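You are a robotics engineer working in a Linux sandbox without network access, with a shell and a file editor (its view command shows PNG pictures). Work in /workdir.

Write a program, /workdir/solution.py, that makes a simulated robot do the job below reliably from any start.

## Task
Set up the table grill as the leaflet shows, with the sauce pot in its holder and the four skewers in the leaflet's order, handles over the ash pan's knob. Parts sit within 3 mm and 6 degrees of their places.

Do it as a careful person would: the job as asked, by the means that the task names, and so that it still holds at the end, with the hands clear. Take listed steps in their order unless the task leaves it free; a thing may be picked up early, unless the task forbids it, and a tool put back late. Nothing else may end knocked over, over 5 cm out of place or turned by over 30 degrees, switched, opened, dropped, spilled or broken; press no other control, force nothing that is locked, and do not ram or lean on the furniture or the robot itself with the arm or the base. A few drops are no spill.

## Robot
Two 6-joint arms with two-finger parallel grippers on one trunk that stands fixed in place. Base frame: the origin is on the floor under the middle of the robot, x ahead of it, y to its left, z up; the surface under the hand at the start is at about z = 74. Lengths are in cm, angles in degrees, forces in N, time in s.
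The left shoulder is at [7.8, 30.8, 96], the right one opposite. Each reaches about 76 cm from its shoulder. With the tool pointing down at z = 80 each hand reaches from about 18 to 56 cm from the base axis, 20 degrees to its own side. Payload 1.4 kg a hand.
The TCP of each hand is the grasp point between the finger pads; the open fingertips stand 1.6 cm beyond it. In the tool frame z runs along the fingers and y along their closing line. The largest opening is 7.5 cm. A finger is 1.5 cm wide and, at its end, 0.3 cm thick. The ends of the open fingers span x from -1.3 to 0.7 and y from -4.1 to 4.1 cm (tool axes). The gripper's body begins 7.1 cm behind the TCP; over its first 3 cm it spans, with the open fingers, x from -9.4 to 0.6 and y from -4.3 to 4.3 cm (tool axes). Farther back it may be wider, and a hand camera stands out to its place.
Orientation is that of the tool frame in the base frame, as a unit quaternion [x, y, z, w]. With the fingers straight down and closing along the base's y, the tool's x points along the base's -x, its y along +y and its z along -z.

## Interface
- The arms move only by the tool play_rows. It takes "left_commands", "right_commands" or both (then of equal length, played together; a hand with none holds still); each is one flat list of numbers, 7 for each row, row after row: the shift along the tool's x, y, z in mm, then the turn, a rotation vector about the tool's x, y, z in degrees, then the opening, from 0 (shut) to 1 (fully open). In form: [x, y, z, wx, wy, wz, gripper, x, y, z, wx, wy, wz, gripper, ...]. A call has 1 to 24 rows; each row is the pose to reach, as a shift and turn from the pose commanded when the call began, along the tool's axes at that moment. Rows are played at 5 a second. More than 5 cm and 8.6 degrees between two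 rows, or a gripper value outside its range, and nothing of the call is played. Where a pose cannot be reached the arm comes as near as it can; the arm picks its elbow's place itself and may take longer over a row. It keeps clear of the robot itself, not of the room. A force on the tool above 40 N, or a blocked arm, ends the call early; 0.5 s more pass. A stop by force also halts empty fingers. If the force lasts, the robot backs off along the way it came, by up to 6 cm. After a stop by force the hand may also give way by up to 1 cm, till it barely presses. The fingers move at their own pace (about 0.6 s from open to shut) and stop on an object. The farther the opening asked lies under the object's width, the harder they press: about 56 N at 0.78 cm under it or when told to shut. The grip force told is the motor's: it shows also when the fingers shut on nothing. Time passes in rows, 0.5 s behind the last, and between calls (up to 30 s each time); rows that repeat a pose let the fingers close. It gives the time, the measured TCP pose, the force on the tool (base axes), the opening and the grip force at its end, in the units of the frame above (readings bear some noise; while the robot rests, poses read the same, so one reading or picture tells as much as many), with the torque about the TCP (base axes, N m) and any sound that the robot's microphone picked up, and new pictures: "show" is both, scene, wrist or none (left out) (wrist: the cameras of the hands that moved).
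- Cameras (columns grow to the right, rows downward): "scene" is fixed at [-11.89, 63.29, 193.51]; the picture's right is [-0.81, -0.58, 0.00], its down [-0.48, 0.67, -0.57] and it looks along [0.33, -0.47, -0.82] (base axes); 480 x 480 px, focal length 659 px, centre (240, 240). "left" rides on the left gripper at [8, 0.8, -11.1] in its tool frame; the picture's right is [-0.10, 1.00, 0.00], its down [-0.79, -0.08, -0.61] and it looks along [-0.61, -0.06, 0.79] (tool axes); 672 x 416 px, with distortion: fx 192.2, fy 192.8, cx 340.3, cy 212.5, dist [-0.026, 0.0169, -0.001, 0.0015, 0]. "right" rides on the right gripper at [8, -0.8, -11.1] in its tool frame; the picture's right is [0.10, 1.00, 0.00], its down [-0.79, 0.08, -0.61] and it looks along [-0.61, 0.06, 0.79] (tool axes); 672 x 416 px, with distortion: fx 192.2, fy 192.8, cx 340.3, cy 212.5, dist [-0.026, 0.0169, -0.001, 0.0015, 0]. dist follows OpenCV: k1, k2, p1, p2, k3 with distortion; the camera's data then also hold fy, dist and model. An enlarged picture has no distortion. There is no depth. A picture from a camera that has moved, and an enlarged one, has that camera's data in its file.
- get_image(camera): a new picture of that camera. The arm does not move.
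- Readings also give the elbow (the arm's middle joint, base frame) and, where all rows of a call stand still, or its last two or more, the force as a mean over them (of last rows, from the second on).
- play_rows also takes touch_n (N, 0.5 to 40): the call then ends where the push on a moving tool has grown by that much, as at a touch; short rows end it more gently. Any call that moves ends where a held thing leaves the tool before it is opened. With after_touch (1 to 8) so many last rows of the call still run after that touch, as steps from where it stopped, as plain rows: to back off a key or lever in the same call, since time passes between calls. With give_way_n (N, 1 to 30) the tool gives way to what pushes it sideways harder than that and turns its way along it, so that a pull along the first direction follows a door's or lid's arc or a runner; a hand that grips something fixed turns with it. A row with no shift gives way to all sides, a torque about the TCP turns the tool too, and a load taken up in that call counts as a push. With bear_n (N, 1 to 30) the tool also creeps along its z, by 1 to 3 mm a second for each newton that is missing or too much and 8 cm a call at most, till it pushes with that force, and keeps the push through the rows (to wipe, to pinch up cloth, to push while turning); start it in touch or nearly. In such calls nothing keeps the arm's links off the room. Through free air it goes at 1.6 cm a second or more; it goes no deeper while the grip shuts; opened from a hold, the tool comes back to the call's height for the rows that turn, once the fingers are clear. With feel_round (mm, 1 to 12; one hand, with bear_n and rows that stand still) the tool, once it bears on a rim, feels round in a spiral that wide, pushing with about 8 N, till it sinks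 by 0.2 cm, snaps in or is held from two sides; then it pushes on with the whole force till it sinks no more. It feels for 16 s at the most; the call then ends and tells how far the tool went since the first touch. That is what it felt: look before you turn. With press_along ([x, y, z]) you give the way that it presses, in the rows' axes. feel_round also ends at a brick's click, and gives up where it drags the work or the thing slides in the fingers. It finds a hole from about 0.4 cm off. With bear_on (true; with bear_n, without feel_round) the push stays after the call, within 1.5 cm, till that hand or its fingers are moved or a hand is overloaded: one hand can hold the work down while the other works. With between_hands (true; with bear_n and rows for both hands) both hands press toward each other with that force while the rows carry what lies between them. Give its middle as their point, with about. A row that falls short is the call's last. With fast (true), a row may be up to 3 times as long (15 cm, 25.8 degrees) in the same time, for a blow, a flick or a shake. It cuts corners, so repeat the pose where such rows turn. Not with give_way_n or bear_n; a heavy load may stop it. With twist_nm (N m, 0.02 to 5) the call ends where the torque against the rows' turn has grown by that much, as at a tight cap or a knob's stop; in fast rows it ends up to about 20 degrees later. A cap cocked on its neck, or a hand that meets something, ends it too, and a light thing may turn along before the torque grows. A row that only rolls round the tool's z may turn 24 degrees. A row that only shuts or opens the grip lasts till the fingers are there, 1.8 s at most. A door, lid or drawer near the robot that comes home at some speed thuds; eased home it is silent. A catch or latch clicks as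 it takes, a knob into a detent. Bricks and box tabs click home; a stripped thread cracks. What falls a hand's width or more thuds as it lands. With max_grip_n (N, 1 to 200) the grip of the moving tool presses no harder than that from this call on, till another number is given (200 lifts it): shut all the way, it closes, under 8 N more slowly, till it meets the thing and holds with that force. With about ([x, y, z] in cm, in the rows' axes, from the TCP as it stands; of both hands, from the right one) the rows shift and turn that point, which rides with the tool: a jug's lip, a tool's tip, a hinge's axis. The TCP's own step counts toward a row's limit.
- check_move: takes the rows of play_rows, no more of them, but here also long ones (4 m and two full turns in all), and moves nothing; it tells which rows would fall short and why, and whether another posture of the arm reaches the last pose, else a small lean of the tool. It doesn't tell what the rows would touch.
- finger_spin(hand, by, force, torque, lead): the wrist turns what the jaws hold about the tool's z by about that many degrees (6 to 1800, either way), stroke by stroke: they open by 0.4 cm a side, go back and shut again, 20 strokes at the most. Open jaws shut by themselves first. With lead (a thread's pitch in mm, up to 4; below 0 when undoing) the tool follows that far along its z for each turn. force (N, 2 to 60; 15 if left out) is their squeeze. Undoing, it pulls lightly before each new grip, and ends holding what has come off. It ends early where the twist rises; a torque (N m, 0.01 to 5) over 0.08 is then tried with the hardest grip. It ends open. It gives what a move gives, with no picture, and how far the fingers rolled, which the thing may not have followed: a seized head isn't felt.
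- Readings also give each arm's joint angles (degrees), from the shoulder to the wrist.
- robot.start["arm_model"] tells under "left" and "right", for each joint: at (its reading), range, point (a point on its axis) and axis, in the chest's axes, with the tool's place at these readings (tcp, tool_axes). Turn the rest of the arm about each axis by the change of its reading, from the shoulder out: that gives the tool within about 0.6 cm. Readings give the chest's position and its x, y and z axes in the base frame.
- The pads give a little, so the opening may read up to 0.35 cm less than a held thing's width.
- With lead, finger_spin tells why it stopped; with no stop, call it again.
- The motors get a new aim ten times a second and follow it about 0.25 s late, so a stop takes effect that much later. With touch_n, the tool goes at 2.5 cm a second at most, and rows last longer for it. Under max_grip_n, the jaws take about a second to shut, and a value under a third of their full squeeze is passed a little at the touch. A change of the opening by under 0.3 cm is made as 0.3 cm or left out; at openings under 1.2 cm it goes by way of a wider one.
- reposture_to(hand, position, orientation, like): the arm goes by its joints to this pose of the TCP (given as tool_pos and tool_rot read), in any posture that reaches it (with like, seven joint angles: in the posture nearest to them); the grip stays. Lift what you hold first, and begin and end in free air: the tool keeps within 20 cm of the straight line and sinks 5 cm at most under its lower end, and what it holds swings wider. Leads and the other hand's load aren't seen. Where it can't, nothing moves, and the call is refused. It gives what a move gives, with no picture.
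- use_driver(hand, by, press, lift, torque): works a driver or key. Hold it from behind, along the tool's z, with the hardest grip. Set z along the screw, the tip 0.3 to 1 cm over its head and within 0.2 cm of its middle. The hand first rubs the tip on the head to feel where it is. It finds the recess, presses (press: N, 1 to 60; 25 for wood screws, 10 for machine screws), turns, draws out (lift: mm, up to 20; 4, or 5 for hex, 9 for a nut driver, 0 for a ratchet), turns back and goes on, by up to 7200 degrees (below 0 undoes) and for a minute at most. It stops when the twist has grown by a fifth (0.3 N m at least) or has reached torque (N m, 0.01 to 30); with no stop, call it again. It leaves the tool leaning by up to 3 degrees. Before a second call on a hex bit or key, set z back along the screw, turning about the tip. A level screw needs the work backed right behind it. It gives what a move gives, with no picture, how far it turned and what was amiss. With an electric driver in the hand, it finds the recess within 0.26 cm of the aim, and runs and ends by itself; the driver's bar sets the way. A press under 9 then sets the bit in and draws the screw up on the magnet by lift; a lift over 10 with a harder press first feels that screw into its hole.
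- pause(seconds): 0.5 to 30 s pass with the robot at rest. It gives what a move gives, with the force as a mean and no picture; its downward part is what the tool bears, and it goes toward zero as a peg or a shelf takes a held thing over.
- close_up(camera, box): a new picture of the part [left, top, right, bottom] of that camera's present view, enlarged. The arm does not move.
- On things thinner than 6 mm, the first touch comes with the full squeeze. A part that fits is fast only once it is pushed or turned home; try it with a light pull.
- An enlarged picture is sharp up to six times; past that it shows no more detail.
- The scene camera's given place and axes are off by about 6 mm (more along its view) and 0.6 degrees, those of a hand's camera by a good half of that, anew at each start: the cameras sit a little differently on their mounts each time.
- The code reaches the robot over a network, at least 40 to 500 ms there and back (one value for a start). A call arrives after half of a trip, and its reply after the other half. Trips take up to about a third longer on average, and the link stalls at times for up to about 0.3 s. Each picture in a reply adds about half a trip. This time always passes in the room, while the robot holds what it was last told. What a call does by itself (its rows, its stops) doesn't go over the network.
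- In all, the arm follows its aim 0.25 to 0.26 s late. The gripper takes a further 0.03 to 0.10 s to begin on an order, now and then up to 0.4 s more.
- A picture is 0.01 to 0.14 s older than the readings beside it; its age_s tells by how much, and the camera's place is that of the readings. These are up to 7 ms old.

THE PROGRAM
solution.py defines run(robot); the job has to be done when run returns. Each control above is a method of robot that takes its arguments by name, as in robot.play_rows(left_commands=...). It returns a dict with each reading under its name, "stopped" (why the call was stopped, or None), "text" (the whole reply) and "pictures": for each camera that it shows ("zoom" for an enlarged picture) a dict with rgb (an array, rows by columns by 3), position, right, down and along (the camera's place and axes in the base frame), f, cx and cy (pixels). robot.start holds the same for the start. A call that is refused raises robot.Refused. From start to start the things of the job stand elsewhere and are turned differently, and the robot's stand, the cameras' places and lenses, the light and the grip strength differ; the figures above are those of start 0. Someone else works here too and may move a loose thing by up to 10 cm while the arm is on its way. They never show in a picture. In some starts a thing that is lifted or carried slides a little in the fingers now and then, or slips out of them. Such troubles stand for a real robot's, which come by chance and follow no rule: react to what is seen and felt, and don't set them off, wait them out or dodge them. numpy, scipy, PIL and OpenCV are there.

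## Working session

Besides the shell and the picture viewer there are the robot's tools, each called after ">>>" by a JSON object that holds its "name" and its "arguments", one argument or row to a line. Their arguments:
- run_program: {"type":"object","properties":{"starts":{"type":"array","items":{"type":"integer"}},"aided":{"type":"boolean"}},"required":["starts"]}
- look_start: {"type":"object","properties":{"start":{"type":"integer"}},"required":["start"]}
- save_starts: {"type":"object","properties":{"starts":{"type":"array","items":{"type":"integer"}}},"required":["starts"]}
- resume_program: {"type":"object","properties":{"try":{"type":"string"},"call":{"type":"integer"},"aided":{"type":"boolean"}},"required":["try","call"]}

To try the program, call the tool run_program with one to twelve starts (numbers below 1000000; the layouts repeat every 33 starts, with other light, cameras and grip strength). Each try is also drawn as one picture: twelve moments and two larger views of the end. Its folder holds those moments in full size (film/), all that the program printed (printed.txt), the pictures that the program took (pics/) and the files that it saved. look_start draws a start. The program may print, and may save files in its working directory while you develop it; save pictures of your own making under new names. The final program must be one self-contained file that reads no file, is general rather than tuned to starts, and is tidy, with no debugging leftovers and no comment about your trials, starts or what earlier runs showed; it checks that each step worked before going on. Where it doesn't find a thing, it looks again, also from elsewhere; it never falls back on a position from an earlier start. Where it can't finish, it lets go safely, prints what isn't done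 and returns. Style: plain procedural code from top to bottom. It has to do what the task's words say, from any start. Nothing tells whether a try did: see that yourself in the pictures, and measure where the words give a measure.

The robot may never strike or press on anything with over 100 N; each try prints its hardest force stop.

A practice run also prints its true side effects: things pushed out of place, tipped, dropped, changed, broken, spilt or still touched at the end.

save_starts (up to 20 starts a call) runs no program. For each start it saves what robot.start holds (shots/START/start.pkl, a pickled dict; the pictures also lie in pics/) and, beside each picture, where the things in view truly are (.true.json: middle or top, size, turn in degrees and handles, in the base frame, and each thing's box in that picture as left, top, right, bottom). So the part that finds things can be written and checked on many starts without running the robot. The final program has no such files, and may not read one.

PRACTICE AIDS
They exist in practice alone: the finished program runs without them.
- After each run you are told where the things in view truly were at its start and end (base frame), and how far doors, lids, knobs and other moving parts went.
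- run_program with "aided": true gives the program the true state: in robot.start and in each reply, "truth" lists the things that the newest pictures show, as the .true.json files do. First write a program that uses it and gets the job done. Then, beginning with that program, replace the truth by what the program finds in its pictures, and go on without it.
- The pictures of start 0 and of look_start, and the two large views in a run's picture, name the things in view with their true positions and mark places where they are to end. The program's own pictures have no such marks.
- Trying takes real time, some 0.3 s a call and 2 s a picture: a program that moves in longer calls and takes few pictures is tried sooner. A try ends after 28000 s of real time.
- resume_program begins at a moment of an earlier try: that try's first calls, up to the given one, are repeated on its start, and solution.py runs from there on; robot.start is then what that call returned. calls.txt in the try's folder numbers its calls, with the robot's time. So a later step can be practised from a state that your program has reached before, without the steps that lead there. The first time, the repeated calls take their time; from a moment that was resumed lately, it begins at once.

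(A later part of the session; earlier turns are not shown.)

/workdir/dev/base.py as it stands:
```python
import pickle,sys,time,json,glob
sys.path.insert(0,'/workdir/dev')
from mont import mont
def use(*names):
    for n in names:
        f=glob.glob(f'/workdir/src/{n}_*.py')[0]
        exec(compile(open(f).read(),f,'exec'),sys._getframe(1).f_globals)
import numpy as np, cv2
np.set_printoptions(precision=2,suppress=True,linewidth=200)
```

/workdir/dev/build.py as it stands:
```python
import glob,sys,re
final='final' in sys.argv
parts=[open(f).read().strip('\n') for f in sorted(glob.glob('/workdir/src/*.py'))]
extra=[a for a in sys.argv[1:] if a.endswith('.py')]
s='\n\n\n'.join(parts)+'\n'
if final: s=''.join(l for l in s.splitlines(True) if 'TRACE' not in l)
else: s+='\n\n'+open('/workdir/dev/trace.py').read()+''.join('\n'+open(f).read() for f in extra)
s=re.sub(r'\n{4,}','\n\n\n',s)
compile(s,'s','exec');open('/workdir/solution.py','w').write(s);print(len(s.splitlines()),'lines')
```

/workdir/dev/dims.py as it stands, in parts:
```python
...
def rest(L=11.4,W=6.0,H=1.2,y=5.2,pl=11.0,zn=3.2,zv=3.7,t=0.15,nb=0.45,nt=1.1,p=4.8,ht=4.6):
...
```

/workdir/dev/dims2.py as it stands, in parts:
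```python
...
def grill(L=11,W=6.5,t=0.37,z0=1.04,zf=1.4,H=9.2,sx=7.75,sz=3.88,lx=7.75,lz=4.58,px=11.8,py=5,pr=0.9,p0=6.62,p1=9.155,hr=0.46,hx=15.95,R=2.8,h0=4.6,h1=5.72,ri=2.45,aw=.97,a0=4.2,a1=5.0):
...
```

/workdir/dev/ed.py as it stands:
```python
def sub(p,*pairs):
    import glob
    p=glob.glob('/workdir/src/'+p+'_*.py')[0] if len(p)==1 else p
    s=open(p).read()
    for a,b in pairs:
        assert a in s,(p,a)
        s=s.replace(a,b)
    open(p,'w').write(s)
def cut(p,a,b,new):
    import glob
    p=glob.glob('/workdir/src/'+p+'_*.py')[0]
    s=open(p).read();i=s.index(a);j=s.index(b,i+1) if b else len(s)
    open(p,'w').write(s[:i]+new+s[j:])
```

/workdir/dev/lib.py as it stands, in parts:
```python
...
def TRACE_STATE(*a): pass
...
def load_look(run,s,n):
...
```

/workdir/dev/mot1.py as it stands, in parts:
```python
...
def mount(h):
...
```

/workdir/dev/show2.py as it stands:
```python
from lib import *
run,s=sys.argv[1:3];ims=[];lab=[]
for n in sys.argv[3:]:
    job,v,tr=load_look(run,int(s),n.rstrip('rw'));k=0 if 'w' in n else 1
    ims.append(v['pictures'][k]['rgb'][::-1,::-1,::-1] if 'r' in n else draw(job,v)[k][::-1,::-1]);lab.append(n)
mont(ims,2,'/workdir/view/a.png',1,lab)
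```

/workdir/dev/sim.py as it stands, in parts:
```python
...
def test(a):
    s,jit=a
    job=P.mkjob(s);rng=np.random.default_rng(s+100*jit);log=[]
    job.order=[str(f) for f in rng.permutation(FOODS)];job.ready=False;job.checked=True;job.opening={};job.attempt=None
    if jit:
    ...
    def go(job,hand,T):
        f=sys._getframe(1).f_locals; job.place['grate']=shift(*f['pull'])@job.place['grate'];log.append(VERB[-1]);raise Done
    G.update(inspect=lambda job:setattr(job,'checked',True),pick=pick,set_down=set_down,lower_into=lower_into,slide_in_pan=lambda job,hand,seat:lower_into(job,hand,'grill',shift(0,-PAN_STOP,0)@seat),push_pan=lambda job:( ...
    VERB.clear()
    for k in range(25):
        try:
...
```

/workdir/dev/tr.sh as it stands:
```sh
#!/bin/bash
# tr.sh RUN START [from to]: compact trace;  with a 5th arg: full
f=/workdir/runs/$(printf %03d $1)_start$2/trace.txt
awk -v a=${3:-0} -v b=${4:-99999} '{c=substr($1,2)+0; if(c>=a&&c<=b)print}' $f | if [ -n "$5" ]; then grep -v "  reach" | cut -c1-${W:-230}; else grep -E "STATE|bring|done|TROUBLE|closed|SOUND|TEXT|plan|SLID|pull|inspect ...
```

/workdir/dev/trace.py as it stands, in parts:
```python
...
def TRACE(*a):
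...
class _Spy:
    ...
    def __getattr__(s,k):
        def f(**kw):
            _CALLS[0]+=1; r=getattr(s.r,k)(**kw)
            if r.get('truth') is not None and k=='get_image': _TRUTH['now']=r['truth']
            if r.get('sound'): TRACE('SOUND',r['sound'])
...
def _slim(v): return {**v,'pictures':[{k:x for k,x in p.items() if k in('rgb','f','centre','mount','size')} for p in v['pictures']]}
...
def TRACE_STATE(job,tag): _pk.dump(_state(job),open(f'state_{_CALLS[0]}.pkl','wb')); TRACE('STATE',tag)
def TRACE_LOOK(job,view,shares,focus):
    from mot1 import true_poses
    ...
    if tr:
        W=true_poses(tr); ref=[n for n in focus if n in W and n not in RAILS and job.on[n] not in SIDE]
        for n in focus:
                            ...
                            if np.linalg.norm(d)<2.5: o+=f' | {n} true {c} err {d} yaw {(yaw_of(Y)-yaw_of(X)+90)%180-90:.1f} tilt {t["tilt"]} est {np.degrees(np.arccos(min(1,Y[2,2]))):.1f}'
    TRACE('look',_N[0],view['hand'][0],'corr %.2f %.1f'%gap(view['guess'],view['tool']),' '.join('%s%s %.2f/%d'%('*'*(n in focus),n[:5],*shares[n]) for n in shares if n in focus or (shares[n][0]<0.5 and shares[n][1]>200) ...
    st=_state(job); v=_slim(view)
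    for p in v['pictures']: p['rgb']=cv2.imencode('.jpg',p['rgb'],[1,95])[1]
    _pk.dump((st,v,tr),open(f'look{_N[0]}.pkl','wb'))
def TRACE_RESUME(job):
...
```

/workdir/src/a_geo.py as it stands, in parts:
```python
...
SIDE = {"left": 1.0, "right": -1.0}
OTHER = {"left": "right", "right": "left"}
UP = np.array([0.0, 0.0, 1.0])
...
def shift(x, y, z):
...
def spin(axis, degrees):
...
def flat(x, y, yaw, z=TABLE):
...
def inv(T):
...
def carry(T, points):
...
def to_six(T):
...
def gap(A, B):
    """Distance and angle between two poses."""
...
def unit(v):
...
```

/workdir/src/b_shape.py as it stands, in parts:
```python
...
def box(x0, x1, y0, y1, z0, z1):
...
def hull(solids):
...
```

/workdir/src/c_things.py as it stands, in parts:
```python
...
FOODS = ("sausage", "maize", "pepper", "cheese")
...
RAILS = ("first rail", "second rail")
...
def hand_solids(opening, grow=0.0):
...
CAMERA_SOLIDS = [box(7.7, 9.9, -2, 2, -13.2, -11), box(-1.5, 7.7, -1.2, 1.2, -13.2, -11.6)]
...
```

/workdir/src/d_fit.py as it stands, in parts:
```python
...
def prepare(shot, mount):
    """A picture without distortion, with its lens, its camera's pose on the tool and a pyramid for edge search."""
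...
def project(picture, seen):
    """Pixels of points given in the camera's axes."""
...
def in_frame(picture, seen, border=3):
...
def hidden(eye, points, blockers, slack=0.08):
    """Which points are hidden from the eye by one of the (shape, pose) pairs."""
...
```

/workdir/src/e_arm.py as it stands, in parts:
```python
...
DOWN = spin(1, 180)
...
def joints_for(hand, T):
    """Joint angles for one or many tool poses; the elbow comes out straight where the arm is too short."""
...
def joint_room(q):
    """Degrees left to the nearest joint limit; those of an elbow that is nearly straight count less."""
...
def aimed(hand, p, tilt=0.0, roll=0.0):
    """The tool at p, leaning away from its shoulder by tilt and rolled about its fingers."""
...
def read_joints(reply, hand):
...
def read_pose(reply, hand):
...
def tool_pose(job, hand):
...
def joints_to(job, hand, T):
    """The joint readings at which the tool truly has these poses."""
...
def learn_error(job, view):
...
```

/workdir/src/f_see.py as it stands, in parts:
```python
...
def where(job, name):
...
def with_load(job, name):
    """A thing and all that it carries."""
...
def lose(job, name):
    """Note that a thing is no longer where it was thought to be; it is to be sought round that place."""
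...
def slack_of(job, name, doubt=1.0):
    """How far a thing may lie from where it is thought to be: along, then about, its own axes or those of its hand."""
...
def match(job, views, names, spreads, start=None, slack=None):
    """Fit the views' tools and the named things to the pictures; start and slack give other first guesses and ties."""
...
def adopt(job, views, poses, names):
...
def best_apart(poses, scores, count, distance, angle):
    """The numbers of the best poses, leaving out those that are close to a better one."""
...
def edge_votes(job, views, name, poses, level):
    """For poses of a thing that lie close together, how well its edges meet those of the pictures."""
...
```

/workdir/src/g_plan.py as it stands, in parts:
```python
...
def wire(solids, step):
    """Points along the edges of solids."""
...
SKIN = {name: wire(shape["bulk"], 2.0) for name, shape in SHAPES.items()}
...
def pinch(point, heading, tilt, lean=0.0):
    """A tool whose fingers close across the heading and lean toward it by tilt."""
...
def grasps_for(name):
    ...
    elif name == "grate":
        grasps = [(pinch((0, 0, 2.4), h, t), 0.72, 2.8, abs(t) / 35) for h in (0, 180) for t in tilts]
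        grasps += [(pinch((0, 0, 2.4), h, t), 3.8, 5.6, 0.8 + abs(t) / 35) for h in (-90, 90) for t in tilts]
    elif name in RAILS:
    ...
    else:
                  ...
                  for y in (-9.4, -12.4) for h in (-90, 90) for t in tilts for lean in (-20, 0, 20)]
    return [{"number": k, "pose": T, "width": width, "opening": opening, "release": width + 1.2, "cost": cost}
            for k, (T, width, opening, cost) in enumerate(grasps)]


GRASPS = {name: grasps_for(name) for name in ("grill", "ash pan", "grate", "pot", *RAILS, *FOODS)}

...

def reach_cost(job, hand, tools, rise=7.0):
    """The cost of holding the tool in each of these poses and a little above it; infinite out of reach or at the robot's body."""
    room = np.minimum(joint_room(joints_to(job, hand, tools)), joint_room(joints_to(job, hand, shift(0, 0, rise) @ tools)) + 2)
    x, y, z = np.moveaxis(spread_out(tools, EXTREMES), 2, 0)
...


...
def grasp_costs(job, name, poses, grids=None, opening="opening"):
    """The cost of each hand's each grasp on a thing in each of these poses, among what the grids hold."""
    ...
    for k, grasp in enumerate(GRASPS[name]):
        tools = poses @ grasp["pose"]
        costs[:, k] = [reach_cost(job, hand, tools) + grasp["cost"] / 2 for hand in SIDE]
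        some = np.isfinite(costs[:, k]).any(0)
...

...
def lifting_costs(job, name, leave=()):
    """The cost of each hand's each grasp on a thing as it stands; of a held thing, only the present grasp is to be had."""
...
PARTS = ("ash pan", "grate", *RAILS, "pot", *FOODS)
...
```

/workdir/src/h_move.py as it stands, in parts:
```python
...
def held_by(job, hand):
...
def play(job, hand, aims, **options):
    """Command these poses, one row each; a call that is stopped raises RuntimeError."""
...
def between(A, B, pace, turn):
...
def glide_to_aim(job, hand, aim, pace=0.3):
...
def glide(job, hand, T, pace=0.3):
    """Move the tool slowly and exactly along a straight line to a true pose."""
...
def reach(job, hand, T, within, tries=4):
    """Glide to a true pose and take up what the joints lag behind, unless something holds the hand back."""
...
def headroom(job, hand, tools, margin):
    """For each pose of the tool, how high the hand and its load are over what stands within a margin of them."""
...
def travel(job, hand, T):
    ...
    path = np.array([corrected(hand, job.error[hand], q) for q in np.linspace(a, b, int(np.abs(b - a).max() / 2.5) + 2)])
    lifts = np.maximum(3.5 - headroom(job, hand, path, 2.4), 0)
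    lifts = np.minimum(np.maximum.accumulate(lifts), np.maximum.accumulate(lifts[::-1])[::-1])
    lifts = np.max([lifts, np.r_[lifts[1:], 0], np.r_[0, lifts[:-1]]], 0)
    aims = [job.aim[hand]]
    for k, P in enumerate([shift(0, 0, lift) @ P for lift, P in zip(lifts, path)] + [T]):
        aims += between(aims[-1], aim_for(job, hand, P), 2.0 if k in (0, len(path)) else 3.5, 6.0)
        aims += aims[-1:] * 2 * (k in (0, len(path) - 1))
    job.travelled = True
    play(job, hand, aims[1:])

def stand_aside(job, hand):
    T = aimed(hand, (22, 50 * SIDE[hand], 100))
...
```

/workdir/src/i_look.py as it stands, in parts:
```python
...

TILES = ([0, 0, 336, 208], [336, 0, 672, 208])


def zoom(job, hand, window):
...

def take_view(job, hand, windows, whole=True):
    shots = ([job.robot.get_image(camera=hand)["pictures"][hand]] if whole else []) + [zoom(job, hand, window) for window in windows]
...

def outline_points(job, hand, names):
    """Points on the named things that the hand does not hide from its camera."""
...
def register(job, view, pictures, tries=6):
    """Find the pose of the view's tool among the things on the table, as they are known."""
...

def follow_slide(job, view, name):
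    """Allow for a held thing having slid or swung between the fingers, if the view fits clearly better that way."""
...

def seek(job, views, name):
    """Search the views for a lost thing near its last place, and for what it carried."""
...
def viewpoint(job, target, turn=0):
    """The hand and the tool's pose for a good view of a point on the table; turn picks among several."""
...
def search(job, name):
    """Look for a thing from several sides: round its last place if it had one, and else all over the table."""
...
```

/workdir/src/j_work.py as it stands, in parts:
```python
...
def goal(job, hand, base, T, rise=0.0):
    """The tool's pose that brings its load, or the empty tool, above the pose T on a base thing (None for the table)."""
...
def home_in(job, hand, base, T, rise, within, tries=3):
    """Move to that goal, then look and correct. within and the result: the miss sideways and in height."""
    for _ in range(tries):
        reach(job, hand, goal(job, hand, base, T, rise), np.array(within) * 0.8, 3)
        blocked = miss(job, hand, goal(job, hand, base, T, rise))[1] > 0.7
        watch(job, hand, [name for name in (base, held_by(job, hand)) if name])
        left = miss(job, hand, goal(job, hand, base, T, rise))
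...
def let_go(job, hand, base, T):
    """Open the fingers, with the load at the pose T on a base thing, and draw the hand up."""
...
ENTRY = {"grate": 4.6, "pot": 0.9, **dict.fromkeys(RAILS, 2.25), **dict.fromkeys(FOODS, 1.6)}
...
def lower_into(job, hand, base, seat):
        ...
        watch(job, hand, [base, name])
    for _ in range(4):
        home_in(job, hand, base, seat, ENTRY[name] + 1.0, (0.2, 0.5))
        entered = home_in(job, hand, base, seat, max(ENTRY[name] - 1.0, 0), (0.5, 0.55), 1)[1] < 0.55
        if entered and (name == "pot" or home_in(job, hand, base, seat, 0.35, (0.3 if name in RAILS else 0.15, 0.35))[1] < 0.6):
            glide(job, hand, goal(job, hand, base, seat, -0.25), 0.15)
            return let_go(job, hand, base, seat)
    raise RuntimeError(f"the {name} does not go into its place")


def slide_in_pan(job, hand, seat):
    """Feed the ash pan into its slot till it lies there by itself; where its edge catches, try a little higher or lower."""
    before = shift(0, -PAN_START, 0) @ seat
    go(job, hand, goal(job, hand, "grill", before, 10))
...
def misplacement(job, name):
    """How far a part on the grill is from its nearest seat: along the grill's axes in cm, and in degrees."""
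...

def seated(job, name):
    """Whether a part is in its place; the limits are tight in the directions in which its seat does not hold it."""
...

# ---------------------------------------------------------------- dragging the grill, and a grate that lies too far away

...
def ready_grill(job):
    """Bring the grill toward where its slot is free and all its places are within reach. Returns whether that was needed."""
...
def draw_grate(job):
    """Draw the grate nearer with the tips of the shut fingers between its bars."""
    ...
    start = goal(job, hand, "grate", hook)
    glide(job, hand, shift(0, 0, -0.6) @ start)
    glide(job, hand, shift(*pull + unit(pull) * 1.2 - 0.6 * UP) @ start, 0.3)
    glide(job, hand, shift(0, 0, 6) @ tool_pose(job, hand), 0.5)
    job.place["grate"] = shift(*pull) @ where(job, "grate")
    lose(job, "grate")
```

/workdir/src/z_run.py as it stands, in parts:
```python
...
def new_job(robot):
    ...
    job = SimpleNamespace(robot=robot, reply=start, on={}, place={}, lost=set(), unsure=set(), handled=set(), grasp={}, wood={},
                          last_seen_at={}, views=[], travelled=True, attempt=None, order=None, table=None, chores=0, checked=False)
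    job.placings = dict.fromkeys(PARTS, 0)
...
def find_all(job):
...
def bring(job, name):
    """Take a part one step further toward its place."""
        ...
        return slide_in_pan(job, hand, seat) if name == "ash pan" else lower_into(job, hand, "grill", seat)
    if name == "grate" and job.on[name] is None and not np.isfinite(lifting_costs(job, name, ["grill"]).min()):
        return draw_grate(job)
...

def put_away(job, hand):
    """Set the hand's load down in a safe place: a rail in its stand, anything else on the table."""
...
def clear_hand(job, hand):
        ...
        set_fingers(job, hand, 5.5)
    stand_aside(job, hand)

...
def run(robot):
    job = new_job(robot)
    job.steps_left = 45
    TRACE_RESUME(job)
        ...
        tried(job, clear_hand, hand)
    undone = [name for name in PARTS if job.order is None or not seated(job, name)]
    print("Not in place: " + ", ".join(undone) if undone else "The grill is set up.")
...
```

View /workdir/view/a.png

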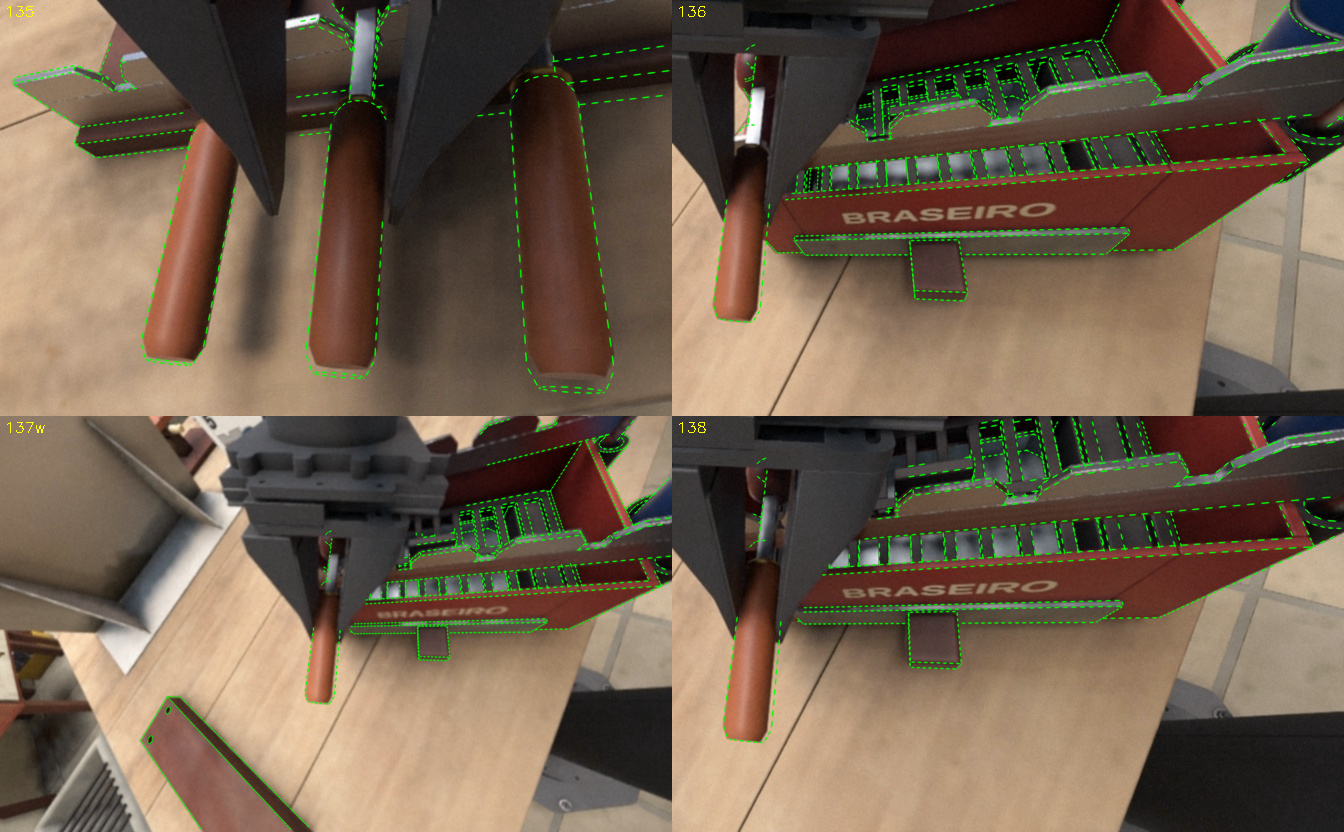

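```bash
cd /workdir/dev; cp -r ../src src_bak3; cat > /tmp/e.py <<'EOF'
from ed import *
# --- two views
cut('i','def take_view','def outline_points','''def cover_of(job, hand, tool):
    """What the two hands hide from this one's camera, in its tool's frame."""
    other = inv(tool) @ tool_pose(job, OTHER[hand])
    return hull(hand_solids(job.reply[hand + "_opening"], 0.25)
                + [carry(other, solid) for solid in hand_solids(job.reply[OTHER[hand] + "_opening"], 0.25) + CAMERA_SOLIDS])


def take_view(job, hand, windows, whole=True):
    shots = ([job.robot.get_image(camera=hand)["pictures"][hand]] if whole else []) + [zoom(job, hand, window) for window in windows]
    tool = tool_pose(job, hand)
    return {"hand": hand, "joints": read_joints(job.reply, hand), "tool": tool, "guess": tool, "slack": VIEW_SLACK,
            "cover": cover_of(job, hand, tool), "pictures": [prepare(shot, job.mount[hand]) for shot in shots]}


def window_on(job, hand, points, least=170):
    """The part of the hand's picture that shows these points."""
    pixels = project(job.lens[hand], carry(inv(tool_pose(job, hand) @ job.mount[hand]), points))
    low, high = np.clip([pixels.min(0) - 12, pixels.max(0) + 12], 0, [672, 416])
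    size = np.array([1, 416 / 672]) * np.clip(np.max((high - low) * [1, 672 / 416]), least, 400)
    corner = np.clip((low + high - size) / 2, 0, [672, 416] - size)
    return [*corner, *(corner + size)]


''')
sub('i',("TILES = ([0, 0, 336, 208], [336, 0, 672, 208])","TILES = ([0, 0, 336, 208], [336, 0, 672, 208])\nVIEW_SLACK = np.array([0.6, 0.6, 0.6, 1.5, 1.5, 1.5])"))
cut('i','def follow_slide','def seek','''def follow_slide(job, views, name):
    """Allow for a held thing having slid or swung between the fingers, if the views fit clearly better that way."""
    views, held, tool = [{**view, "guess": view["tool"], "slack": [0.001] * 6} for view in views], job.place[name], views[0]["tool"]
    slides = np.array([shift(x, 0, z) @ spin(1, a) for x in np.arange(-0.9, 1, 0.3) for z in np.arange(-0.9, 1.6, 0.3) for a in np.arange(-30, 31, 2)])
    poses, found = tool @ slides @ held, []
    for T in [tool @ held, *poses[best_apart(poses, edge_votes(job, views, name, poses, 1), 3, 0.8, 5)]]:
        job.place[name] = inv(tool) @ T
        slack = {name: (0.3, 0.03, 0.3, 0.3, 3, 0.3)} if found else None
        fitted, shares = match(job, views, [name], (0.3, 0.25, 0.2, 0.15, 0.1, 0.08), slack=slack)
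        share, length = shares.get(name, (0, 0))
        found.append((share - 0.05 * gap(inv(held), inv(fitted[name]) @ tool)[0], length, inv(tool) @ fitted[name]))
        if found[0][0] > 0.72:
            break
    share, length, _ = found[0]
    better = [trial for trial in found if trial[0] > max(share + 0.05, 0.45) and trial[1] > max(0.7 * length, 350)]
    job.place[name] = max(better, key=lambda trial: trial[0])[2] if better else held
    if better: TRACE('  SLID', name, np.array([t[0] for t in found]), to_six(job.place[name] @ inv(held)))
    return bool(better)


def take_views(job, hand, focus):
    """A view with a close-up of the focus; at the grill, the other hand adds one from where it stands by."""
    views, other = [take_view(job, hand, [window_on(job, hand, outline_points(job, hand, focus))])], OTHER[hand]
    if any(name in with_load(job, "grill") for name in focus) and overlooks(job, other, tool_pose(job, other)):
        points = np.vstack([carry(where(job, name), SKIN[name]) for name in {"grill", *focus}])
        views.append(take_view(job, other, [window_on(job, other, points, 112)], other in job.travelled))
    return views


def look(job, hand, focus):
    """Improve all poses by new views of the focus; things that are not where they were are sought in them.

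    Returns the names of the things that they show in their known places.
    """
    views, load = take_views(job, hand, focus), held_by(job, hand)
    names, fine = [name for name in job.place if name not in job.lost], (0.5, 0.4, 0.3, 0.25, 0.2, 0.15, 0.1, 0.08)
    for again in (False, True):
        for view in views[::-1]:
            doubt = min(0.15 + np.abs(view["joints"] - job.last_seen_at.get(view["hand"], 999)).max() / 60, 0.6)
            if view["hand"] in job.travelled or again and view["hand"] == hand:
                doubt, view["slack"] = 1.0, VIEW_SLACK
                register(job, view, view["pictures"][:1 if view["hand"] == hand else 2], 4)
            view["slack"] = VIEW_SLACK * doubt
        slack = {name: slack_of(job, name, doubt) for name in names}
        poses, shares = match(job, views, names, fine, slack=slack)
        fitted = [{**view, "tool": poses[k]} for k, view in enumerate(views)]
        if load and load != "grill" and shares.get(load, (0, 0))[0] < 0.72 and follow_slide(job, fitted, load):
            poses, shares = match(job, fitted, names, fine[2:], slack=slack)
        seen = [name for name in shares if shares[name][0] > (0.3 if name in (*RAILS, "skewer rest") else 0.42)]
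        if set(focus) <= {*seen, load} or doubt == 1:
            break
    missed = [name for name, (share, length) in shares.items() if name not in seen and (name in focus or share < 0.22 and length > 700)]
    if missed:
        poses, _ = match(job, fitted, seen, (0.3, 0.2, 0.1, 0.08), slack=slack)
    adopt(job, views, poses, seen)
    for view in views:
        learn_error(job, view)
        job.travelled.discard(view["hand"])
    job.unsure -= set(seen) & set(focus)
    TRACE_LOOK(job, views, shares, focus)
    for name in missed:
        if job.on[name] is None:
            job.lost.update(with_load(job, name))
            seek(job, views, name)
    return seen


''')
sub('z',("travelled=True","travelled=set(SIDE)"))
sub('h',("job.travelled = True","job.travelled.add(hand)"))
cut('h','def stand_aside','def go','''WORKSPACE = box(-12, 18, -14, 7, 2, 15).reshape(-1, 3)


def overlooks(job, hand, T):
    """Whether the empty hand in this pose is out of the way and its camera has the whole grill in plain view."""
    if "grill" not in job.place or held_by(job, hand) or T[1, 3] * SIDE[hand] < 41 or T[2, 3] < 97:
        return False
    camera, points = T @ job.mount[hand], carry(where(job, "grill"), wire([box(-12, 18, -14, 7, 2, 15)], 7))
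    return np.mean(in_frame(job.lens[hand], carry(inv(camera), points), 25) & ~hidden(camera[:3, 3], points, [(OPEN_HAND, T)])) > 0.9


def stand_by(job, hand):
    """Take a hand out of the other's way, if it can be to where it overlooks the grill."""
    if overlooks(job, hand, tool_pose(job, hand)):
        return
    side, best = SIDE[hand], aimed(hand, (22, 50 * SIDE[hand], 100))
    tools = np.array([shift(x, 46 * side, z) @ spin(2, -side * heading) @ spin(0, -side * lean) @ spin(1, -tilt) @ DOWN
                      for x in (24, 30, 36) for z in (102, 107) for heading in (-20, 0, 20, 40) for lean in (0, 15) for tilt in (10, 25, 40)])
    costs = reach_cost(job, hand, tools, 0) - (tools @ job.mount[hand])[:, 2, 3] / 5 + np.where(headroom(job, hand, tools, 4) > 5, 0, np.inf)
    for k in np.argsort(costs)[:np.isfinite(costs).sum()]:
        if overlooks(job, hand, tools[k] @ spin(1, -3)) and overlooks(job, hand, tools[k] @ spin(1, 3)):
            best = tools[k]
            break
    if np.any(np.array(gap(tool_pose(job, hand), best)) > (5, 10)):
        travel(job, hand, best)


''')
sub('h',('WORKSPACE = box(-12, 18, -14, 7, 2, 15).reshape(-1, 3)','WORKSPACE = wire([box(-12, 18, -14, 7, 2, 15)], 7)\nOPEN_HAND = hull(hand_solids(7.5, 0.5))'),('wire([box(-12, 18, -14, 7, 2, 15)], 7))','WORKSPACE)'),('stand_aside','stand_by'))
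sub('z',('stand_aside','stand_by'))
# --- travel
sub('h',('''    lifts = np.maximum(3.5 - headroom(job, hand, path, 2.4), 0)
    lifts = np.minimum(np.maximum.accumulate(lifts), np.maximum.accumulate(lifts[::-1])[::-1])
    lifts = np.max([lifts, np.r_[lifts[1:], 0], np.r_[0, lifts[:-1]]], 0)
''','''    lifts = np.maximum(4.5 - headroom(job, hand, path, 2.4), 0)
    lifts = np.minimum(np.maximum.accumulate(lifts), np.maximum.accumulate(lifts[::-1])[::-1])
    steps = np.abs(np.arange(len(path))[:, None] - np.arange(len(path)))
    lifts = np.maximum((lifts - np.maximum(steps - 3, 0)).max(1), 0)
'''),("2.0 if k in (0, len(path)) else 3.5, 6.0)","2.0 if k in (0, len(path)) else 3.0, 6.0)"))
sub('/workdir/dev/trace.py',("def TRACE_LOOK(job,view,shares,focus):","def TRACE_LOOK(job,views,shares,focus):\n    view=views[0]"),
("view['hand'][0],'corr","''.join(v['hand'][0] for v in views),'corr"),
("""v=_slim(view)
    for p in v['pictures']: p['rgb']=cv2.imencode('.jpg',p['rgb'],[1,95])[1]
""","""vs=[_slim(v) for v in views]
    for p in [p for v in vs for p in v['pictures']]: p['rgb']=cv2.imencode('.jpg',p['rgb'],[1,95])[1]
    v=vs[0]; v['more']=vs[1:]
"""),
("ref=[n for n in focus if n in W and n not in RAILS and job.on[n] not in SIDE]","ref=[n for n in focus if n in W and n not in RAILS and job.on[n] not in SIDE]; ref.sort(key=lambda n:n!='grill')"),
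("if r.get('truth') is not None and k=='get_image': _TRUTH['now']=r['truth']","""if r.get('truth') is not None and k=='get_image': _TRUTH['now']=r['truth'] if _TRUTH.get('fresh',1) else _TRUTH['now']+[t for t in r['truth'] if t not in _TRUTH['now']]; _TRUTH['fresh']=0
            if k=='play_rows': _TRUTH['fresh']=1"""))
EOF
PYTHONPATH=. python3 /tmp/e.py; cat > /tmp/t.py <<'EOF'
import sys,time;sys.path.insert(0,'/workdir/dev')
from lib import *
job,v,tr=load_look(23,24,60)
job.on={n:(None if c in SIDE else c) for n,c in job.on.items()}
G=stand_by.__globals__
def travel(job,hand,T):
    C=T@job.mount[hand];d=where(job,'grill')[:3,3]+[0,0,10]-C[:3,3]
    print(hand,to_six(job.place['grill'])[[0,1,5]],T[:3,3],joints_for(hand,T).round(0),overlooks(job,hand,T),'dist %.0f elev %.0f'%(np.linalg.norm(d),np.degrees(np.arcsin(-unit(d)[2]))),project(job.lens[hand],carry(inv(C),C[:3,3]+d)).round(0))
G['travel']=travel;G['tool_pose']=lambda job,hand:shift(40,0,90)
for g in [(36,-3,-150),(47,-15,-77),(46,9,-60),(40,-30,-100),(56,0,-90)]:
    job.place['grill']=flat(*g)
    for h in SIDE: t=time.time();stand_by(job,h)
print(time.time()-t)
EOF
python3 /tmp/t.py
```

```text
left [  36.   -3. -150.] [ 36.  46. 102.] [-40.   8.  89.  75.  51. -77.] True dist 63 elev 20 [203. 181.]
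right [  36.   -3. -150.] [ 36. -46. 102.] [-40.   8.  89.  75.  51. -77.] True dist 57 elev 22 [473. 172.]
left [ 47. -15. -77.] [ 36.  46. 107.] [-39.   1.  87.  69.  57. -52.] True dist 75 elev 20 [147. 168.]
right [ 47. -15. -77.] [ 30. -46. 107.] [-37.  -4.  88.  76.  75. -35.] True dist 52 elev 35 [483. 162.]
left [ 46.   9. -60.] [ 30.  46. 107.] [-37.  -4.  88.  76.  75. -35.] True dist 56 elev 32 [168. 163.]
right [ 46.   9. -60.] [ 30. -46. 107.] [-47.  -7.  94.  75.  54. -61.] True dist 71 elev 22 [500. 169.]
left [  40.  -30. -100.] [ 24.  46. 102.] [-48. -12. 105.  76.  67. -66.] True dist 89 elev 16 [147. 236.]
right [  40.  -30. -100.] [ 24. -46. 102.] [-40.  -6. 100.  76.  87. -20.] True dist 39 elev 44 [453. 179.]
left [ 56.   0. -90.] [ 30.  46. 107.] [-37.  -4.  88.  76.  75. -35.] True dist 67 elev 26 [169. 192.]
right [ 56.   0. -90.] [ 30. -46. 107.] [-37.  -4.  88.  76.  75. -35.] True dist 67 elev 26 [512. 191.]
0.01125192642211914
```

```bash
cd /workdir/dev; cat > /tmp/e.py <<'EOF'
from ed import *
sub('g',('"release": width + 1.2,','"release": min(width + {"ash pan": 1.2, **dict.fromkeys(RAILS, 3.6)}.get(name, 2.6), 7.5),\n            '),(',\n             "cost": cost}',', "cost": cost}\n'))
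cut('g','    return [{"number": k, "pose": T','GRASPS = ','''    play = 1.2 if name == "ash pan" else 3.6 if name in RAILS else 2.6
    return [{"number": k, "pose": T, "width": width, "opening": opening, "release": min(width + play, 7.5), "cost": cost}
            for k, (T, width, opening, cost) in enumerate(grasps)]


''')
sub('g',("    play = 1.2 if","    slack = 1.2 if"),("width + play","width + slack"),
("def reach_cost(job, hand, tools, rise=7.0):","def reach_cost(job, hand, tools, rise=7.0, spare=0.0):"),
("joints_to(job, hand, shift(0, 0, rise) @ tools)) + 2)","joints_to(job, hand, shift(0, 0, rise) @ tools)) + 2) - spare"),
('''        tools = poses @ grasp["pose"]
        costs[:, k] = [reach_cost(job, hand, tools) + grasp["cost"] / 2 for hand in SIDE]''',
'''        held = job.on[name] in SIDE and job.grasp[job.on[name]]["number"] == k
        tools = poses @ (inv(job.place[name]) if held else grasp["pose"])
        costs[:, k] = [reach_cost(job, hand, tools, spare=3 * (opening == "release" and not held)) + grasp["cost"] / 2 for hand in SIDE]'''),
("grasps = [(pinch((0, 0, 2.4), h, t), 0.72, 2.8, abs(t) / 35)","grasps = [(pinch((0, 0, 2.4), h, t), 0.72, 2.8, abs(t) / 25)"),
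("3.8, 5.6, 0.8 + abs(t) / 35)","3.8, 5.6, 0.4 + abs(t) / 15)"))
sub('j',('''    for _ in range(tries):
        reach(job''','''    for _ in range(tries):
        if joint_room(joints_to(job, hand, goal(job, hand, base, T, rise))) < 0:
            raise RuntimeError(f"the {hand} arm does not reach far enough")
        reach(job'''))
cut('j','    for _ in range(4):\n        home_in(job, hand, base, seat, ENTRY','def slide_in_pan','''    for _ in range(4):
        home_in(job, hand, base, seat, ENTRY[name] + 1.0, (0.2, 0.5))
        if home_in(job, hand, base, seat, max(ENTRY[name] - 1.0, 0), (0.5, 0.55), 1)[1] > 0.55:
            continue
        if name == "pot" or home_in(job, hand, base, seat, 0.3, (0.25 if name in RAILS else 0.14, 0.3), 4)[1] < 0.6:
            if name in ("pot", *RAILS):
                glide(job, hand, goal(job, hand, base, seat, -0.15), 0.15)
            return let_go(job, hand, base, seat)
    raise RuntimeError(f"the {name} does not go into its place")


''')
cut('j','def seated','# ---------------------------------------------------------------- dragging','''def seated(job, name, allowance=0.0):
    """Whether a part is in its place. The limit grows with each placing, so that doubts about a part do not hold up the rest."""
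    if job.on.get(name) != "grill" or name in job.lost:
        return False
    x, y, z, angle = misplacement(job, name)
    limit = allowance + 0.03 * job.placings[name] + (0.13 if name == "ash pan" else 0.17 if name in ("grate", *FOODS) else 0.25)
    return np.hypot(x * (name != "ash pan"), y) < limit and abs(z) < limit + 0.04 and angle < 16 * limit + 1


''')
cut('j','    glide(job, hand, shift(0, 0, -0.6) @ start)','    job.place["grate"] = shift(*pull)','''    glide(job, hand, shift(0, 0, -0.4) @ start)
    step = -1.4 * UP
    for _ in range(4):
        play(job, hand, between(job.aim[hand], shift(*step) @ job.aim[hand], 0.5, 3))
        step = unit(pull) * ((start[:3, 3] + pull - tool_pose(job, hand)[:3, 3]) @ unit(pull) + 1)
        if step @ unit(pull) < 0.7:
            break
    glide_to_aim(job, hand, read_pose(job.reply, hand), 0.5)
    glide(job, hand, shift(0, 0, 6) @ tool_pose(job, hand), 0.5)
''')
cut('z','    if name == "grate" and job.on[name] is None and not np','def put_away','''    far = name == "grate" and job.on[name] is None and not np.isfinite(lifting_costs(job, name, ["grill"]).min())
    if job.on[name] is None and not far and ready_grill(job):
        return None
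    if name == "grate" and job.on[name] is None:
        return draw_grate(job)
    raise RuntimeError(f"the {name} cannot be brought to its place")


def inspect(job):
    """Look over the grill, so that a part that was disturbed after its placing is noticed and done again."""
    covered = ["grate"] + list(RAILS) * (FOODS[0] in job.settled)
    parts = doubted = [name for name in PARTS if name in job.settled and name not in covered]
    job.unsure.update(doubted)
    for turn in range(3):
        hand, T = viewpoint(job, carry(where(job, "grill"), (0, -3, 9)), turn)
        go(job, hand, T)
        seen = look(job, hand, ["grill", *doubted])
        doubted = [name for name in doubted if name not in seen]
        if set(doubted) <= {"ash pan"}:
            break
    for name in set(doubted) - {"ash pan"}:
        lose(job, name)
    job.settled -= {name for name in parts if not seated(job, name, 0.06)}
    TRACE('inspected', *[f'{name[:5]} {misplacement(job, name)}' for name in PARTS if job.on[name] == "grill"])


def next_step(job):
    """Do the next thing that the job needs. Returns whether there was one."""
    if job.order is None:
        find_all(job)
    job.settled -= job.lost - set(with_load(job, "grill"))
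    name = next((name for name in PARTS if name not in job.settled), None)
    TRACE_STATE(job, name)
    needed = ("grill", "rail stand", "skewer rest", *PARTS) if name == "ash pan" else ("grill", job.on.get(name), name)
    lost = [thing for thing in needed if thing in job.lost]
    if lost:
        search(job, lost[0])
    elif name in (FOODS[0], None) and name not in job.checked:
        inspect(job)
        job.checked.add(name)
    elif name and seated(job, name):
        job.settled.add(name)
    elif name:
        job.checked.discard(None)
        if name == "maize" and job.on[name] == "grill" and misplacement(job, name)[2] > 0.2:
            job.place[name] = job.place[name] @ spin(1, 30)
        bring(job, name)
        job.placings[name] += job.on[name] == "grill"
        TRACE('done', name, misplacement(job, name) if job.on[name] == "grill" else None)
    else:
        return False
    return True


''')
sub('z',("chores=0, checked=False","chores=0, settled=set(), checked=set()"),("job.steps_left = 45","job.steps_left = 70"),
("if job.order is None or not seated(job, name)]","if name not in job.settled]"))
sub('/workdir/dev/sim.py',("job.checked=True;","job.checked=set();job.settled=set();job.placings=dict.fromkeys(PARTS,0);"),("inspect=lambda job:setattr(job,'checked',True)","inspect=lambda job:None"),("range(25)","range(45)"))
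EOF
PYTHONPATH=. python3 /tmp/e.py; sed -n '/^def grasps_for/,/^GRASPS/p' ../src/g_plan.py | tail -8; cd ..; python3 dev/build.py; cd dev; cat > /tmp/t.py <<'EOF'
import sys;sys.path.insert(0,'/workdir/dev')
from lib import *
for n in (157,158,159,160):
  try: job,v,tr=load_look(23,28,n)
  except: break
  print(n,job.reply['t'],[(t['centre'],t['yaw']) for t in tr if 'maize' in t['name']],to_six(job.place['maize']))
job=SimpleNamespace(**pickle.load(open('/workdir/runs/023_start28/state_793.pkl','rb')))
print(to_six(job.place['maize']),to_six(job.place['grill']),lifting_costs(job,'maize').min(1),grasp_costs(job,'maize',where(job,'maize')[None]).min((1,2)))
EOF
python3 /tmp/t.py;  W=170 ./tr.sh 23 28 766 793 f | grep -v -e STATE| sed 's/  */ /g' | head -20
```

```text
        grasps = [(pinch((0, y, 0.5), h, t, lean), 1.58, 3.1, (-9.4 - y) / 4 + abs(t) / 35 + abs(lean) / 25 + (h < 0) / 3)
                  for y in (-9.4, -12.4) for h in (-90, 90) for t in tilts for lean in (-20, 0, 20)]
    slack = 1.2 if name == "ash pan" else 3.6 if name in RAILS else 2.6
    return [{"number": k, "pose": T, "width": width, "opening": opening, "release": min(width + slack, 7.5), "cost": cost}
            for k, (T, width, opening, cost) in enumerate(grasps)]


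GRASPS = {name: grasps_for(name) for name in ("grill", "ash pan", "grate", "pot", *RAILS, *FOODS)}
2145 lines
157 1856.8 [([57.0, -20.1, 75.4], 179.0)] [  57.19  -23.74   75.49    4.16   -2.9  -179.59]
158 1869.2 [([57.0, -20.1, 75.4], 179.0)] [  57.16  -23.76   75.46    4.17   -3.26 -179.76]
159 1876.7 [([58.6, -20.1, 75.4], -175.0)] [  57.16  -23.76   75.46    4.17   -3.26 -179.76]
[  59.44  -23.65   75.28   -2.19   -1.79 -169.57] [  39.97    1.01   74.     -0.03    0.06 -154.98] [inf inf] [2.25 0.4 ]
[766 1827 1786] look 155 r corr 0.18 0.3 *grill 0.71/4060 first 0.38/2732 *sausa 0.77/1250 | grill true [10.27 0.19 -7.2 ] err [0.04 0.12 0.57] yaw -0.3 tilt 0 est 0.2
[766 1827 1786] done sausage [-0.07 0.01 0.12 1.67]
[766 1827 1786] bring maize 1.63 right 13 True
[773 1851 1799] register 0 0.74 [ 0.45 -0.2 -0.1 0.45 0.31 -0.14]
[773 1851 1799] look 156 r corr 0.38 0.4 leafl 0.49/331 *maize 0.65/1507 
[776 1857 1803] look 157 r corr 0.03 0.1 *maize 0.68/1505 
[776 1857 1803] home maize None 3.60 [0.13 0.28]
[781 1869 1812] look 158 r corr 0.15 0.1 *maize 0.59/1600 
[781 1869 1812] home maize None 0 [0.24 0.2 ]
[785 1877 1818] register 3 0.68 [ 0.25 -0.12 -0.37 0.89 0.18 0.28]
[785 1877 1818] look 159 r corr 0.20 0.6 *maize 0.10/1670 
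[785 1877 1818] locate maize share 0.00 colour 0.00 length 0 [ 42.56 -39.35 77.34] -103
[785 1877 1818] locate maize share 0.00 colour 0.00 length 0 [ 40.49 -48.72 77.33] 77
[785 1877 1818] locate maize share 0.58 colour 0.14 length 1605 [ 58.95 -21.18 75.38] -169
[785 1877 1818] locate maize share 0.70 colour 0.00 length 1280 [ 59.1 -21.63 75.34] 9
[785 1877 1818] locate maize share 0.37 colour 0.03 length 1884 [ 59.16 -20.04 75.26] -178
[785 1877 1818] TROUBLE the maize is not seen where it was
[793 1897 1831] register 0 0.75 [ 0.03 -0.14 -0.08 -0.53 0.33 0.74]
[793 1897 1831] locate maize share 0.20 colour 0.00 length 476 [ 40.87 -48.36 77.33] -102
[793 1897 1831] locate maize share 0.15 colour 0.00 length 645 [ 42.7 -39.89 77.34] -101
```

```bash
cd /workdir/dev; OMP_NUM_THREADS=1 python3 sim.py | cut -c1-150 | sed 's/pull [^]]*\] /pull /'
```

```text
0.0 park:pot drag8 | 0 3 0 4 0 0 1 2 1
1.0 park:pot drag9 | 2 2 1 2 0 0 0 0 0
2.0 drag9 pull [-7.88  1.39  0.  ] | 2 inf 2 1 3 0 0 0 0 0
3.0 park:pot drag6 | 0 0 0 2 0 0 1 1 3
4.0 park:pot park:ash p drag15 | 2 2 3 3 0 0 0 0 0
5.0 park:pot drag3 | 2 1 1 2 0 0 0 0 0
6.0 park:ash p drag5 | 1 3 1 1 1 0 0 0 0
7.0 park:pot drag13 drag5 | 2 4 1 3 0 0 0 0 0
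8.0 park:ash p drag14 | 3 1 1 1 0 0 0 0 0
9.0 park:ash p drag5 | 2 3 1 1 0 0 0 0 0
10.0 park:pot drag5 pull [-7.52  2.74  0.  ] | 3 inf 2 1 3 0 0 0 0 0
11.0 park:pot park:ash p drag8 pull [-10.   0.   0.] park:grate | 2 inf 14 1 1 3 2 0 0 0 0
12.0 park:pot park:maize park:grate drag13 | 2 1 0 1 1 0 1 0 0
13.0 park:ash p drag9 | 1 2 1 1 1 0 0 0 0
14.0 park:pot drag13 drag5 pull [-12.   0.   0.] park:grate | 2 inf 9 1 1 2 0 0 0 0 0
15.0 park:pot park:maize drag3 | 1 1 1 1 0 1 0 1 0
16.0 park:pot park:grate | 2 9 1 1 1 0 0 0 0 0
17.0 park:ash p drag11 | 0 1 1 1 0 0 2 0 0
18.0 park:ash p drag5 park:grate | 0 6 0 2 3 1 0 0 0 0
19.0 park:ash p drag7 | 1 1 0 0 1 0 1 0 1
20.0 park:ash p drag7 | 1 4 1 2 0 0 0 0 0
21.0 drag5 park:ash p pull [-7.66  6.43  0.  ] | 8 1 inf 2 1 3 2 0 0 0 0
22.0 drag19 park:pot drag7 pull [-5.64  2.05  0.  ] | 0 inf 2 3 3 1 0 0 0 0
23.0 park:ash p drag13 | 2 1 1 1 0 0 2 0 0
24.0 park:ash p drag7 | 7 1 0 0 2 0 0 0 0
25.0 park:pot drag3 | 1 3 1 1 0 0 0 0 0
26.0 park:ash p drag5 pull [-9.85  1.74  0.  ] | 2 inf 2 1 3 0 0 0 0 0
27.0 park:ash p drag14 | 2 1 1 1 0 0 0 0 0
28.0 park:ash p park:grate drag9 park:maize | 2 3 0 1 0 1 7 1 2 0
29.0 park:pot park:ash p park:maize drag7 | 0 1 1 1 0 0 0 0 0
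30.0 park:ash p drag7 | 1 1 1 1 3 0 0 0 0
31.0 park:pot park:ash p drag5 pull [-10.   0.   0.] | 2 inf 1 1 1 0 0 0 0 0
32.0 park:pot drag3 pull [-7.66  6.43  0.  ] | 2 inf 1 1 2 0 0 0 0 0
```

```bash
cd /workdir/dev; python3 show2.py 23 28 156 157 158 159; awk '{c=substr($1,2)+0; if(c>=776&&c<=785)print}' ../runs/023_start28/trace.txt | grep reach
```

```text
[777 1862 1806]   reach [0.23 0.08] [-0.15  0.15 -0.05]
[778 1866 1808]   reach [0.19 0.18] [-0.08  0.16 -0.17]
[779 1869 1811]   reach [0.16 0.09] [0.09 0.1  0.06]
[782 1873 1814]   reach [0.23 0.25] [-0.02  0.21  0.22]
[783 1877 1816]   reach [0.14 0.27] [0.11 0.05 0.24]
```

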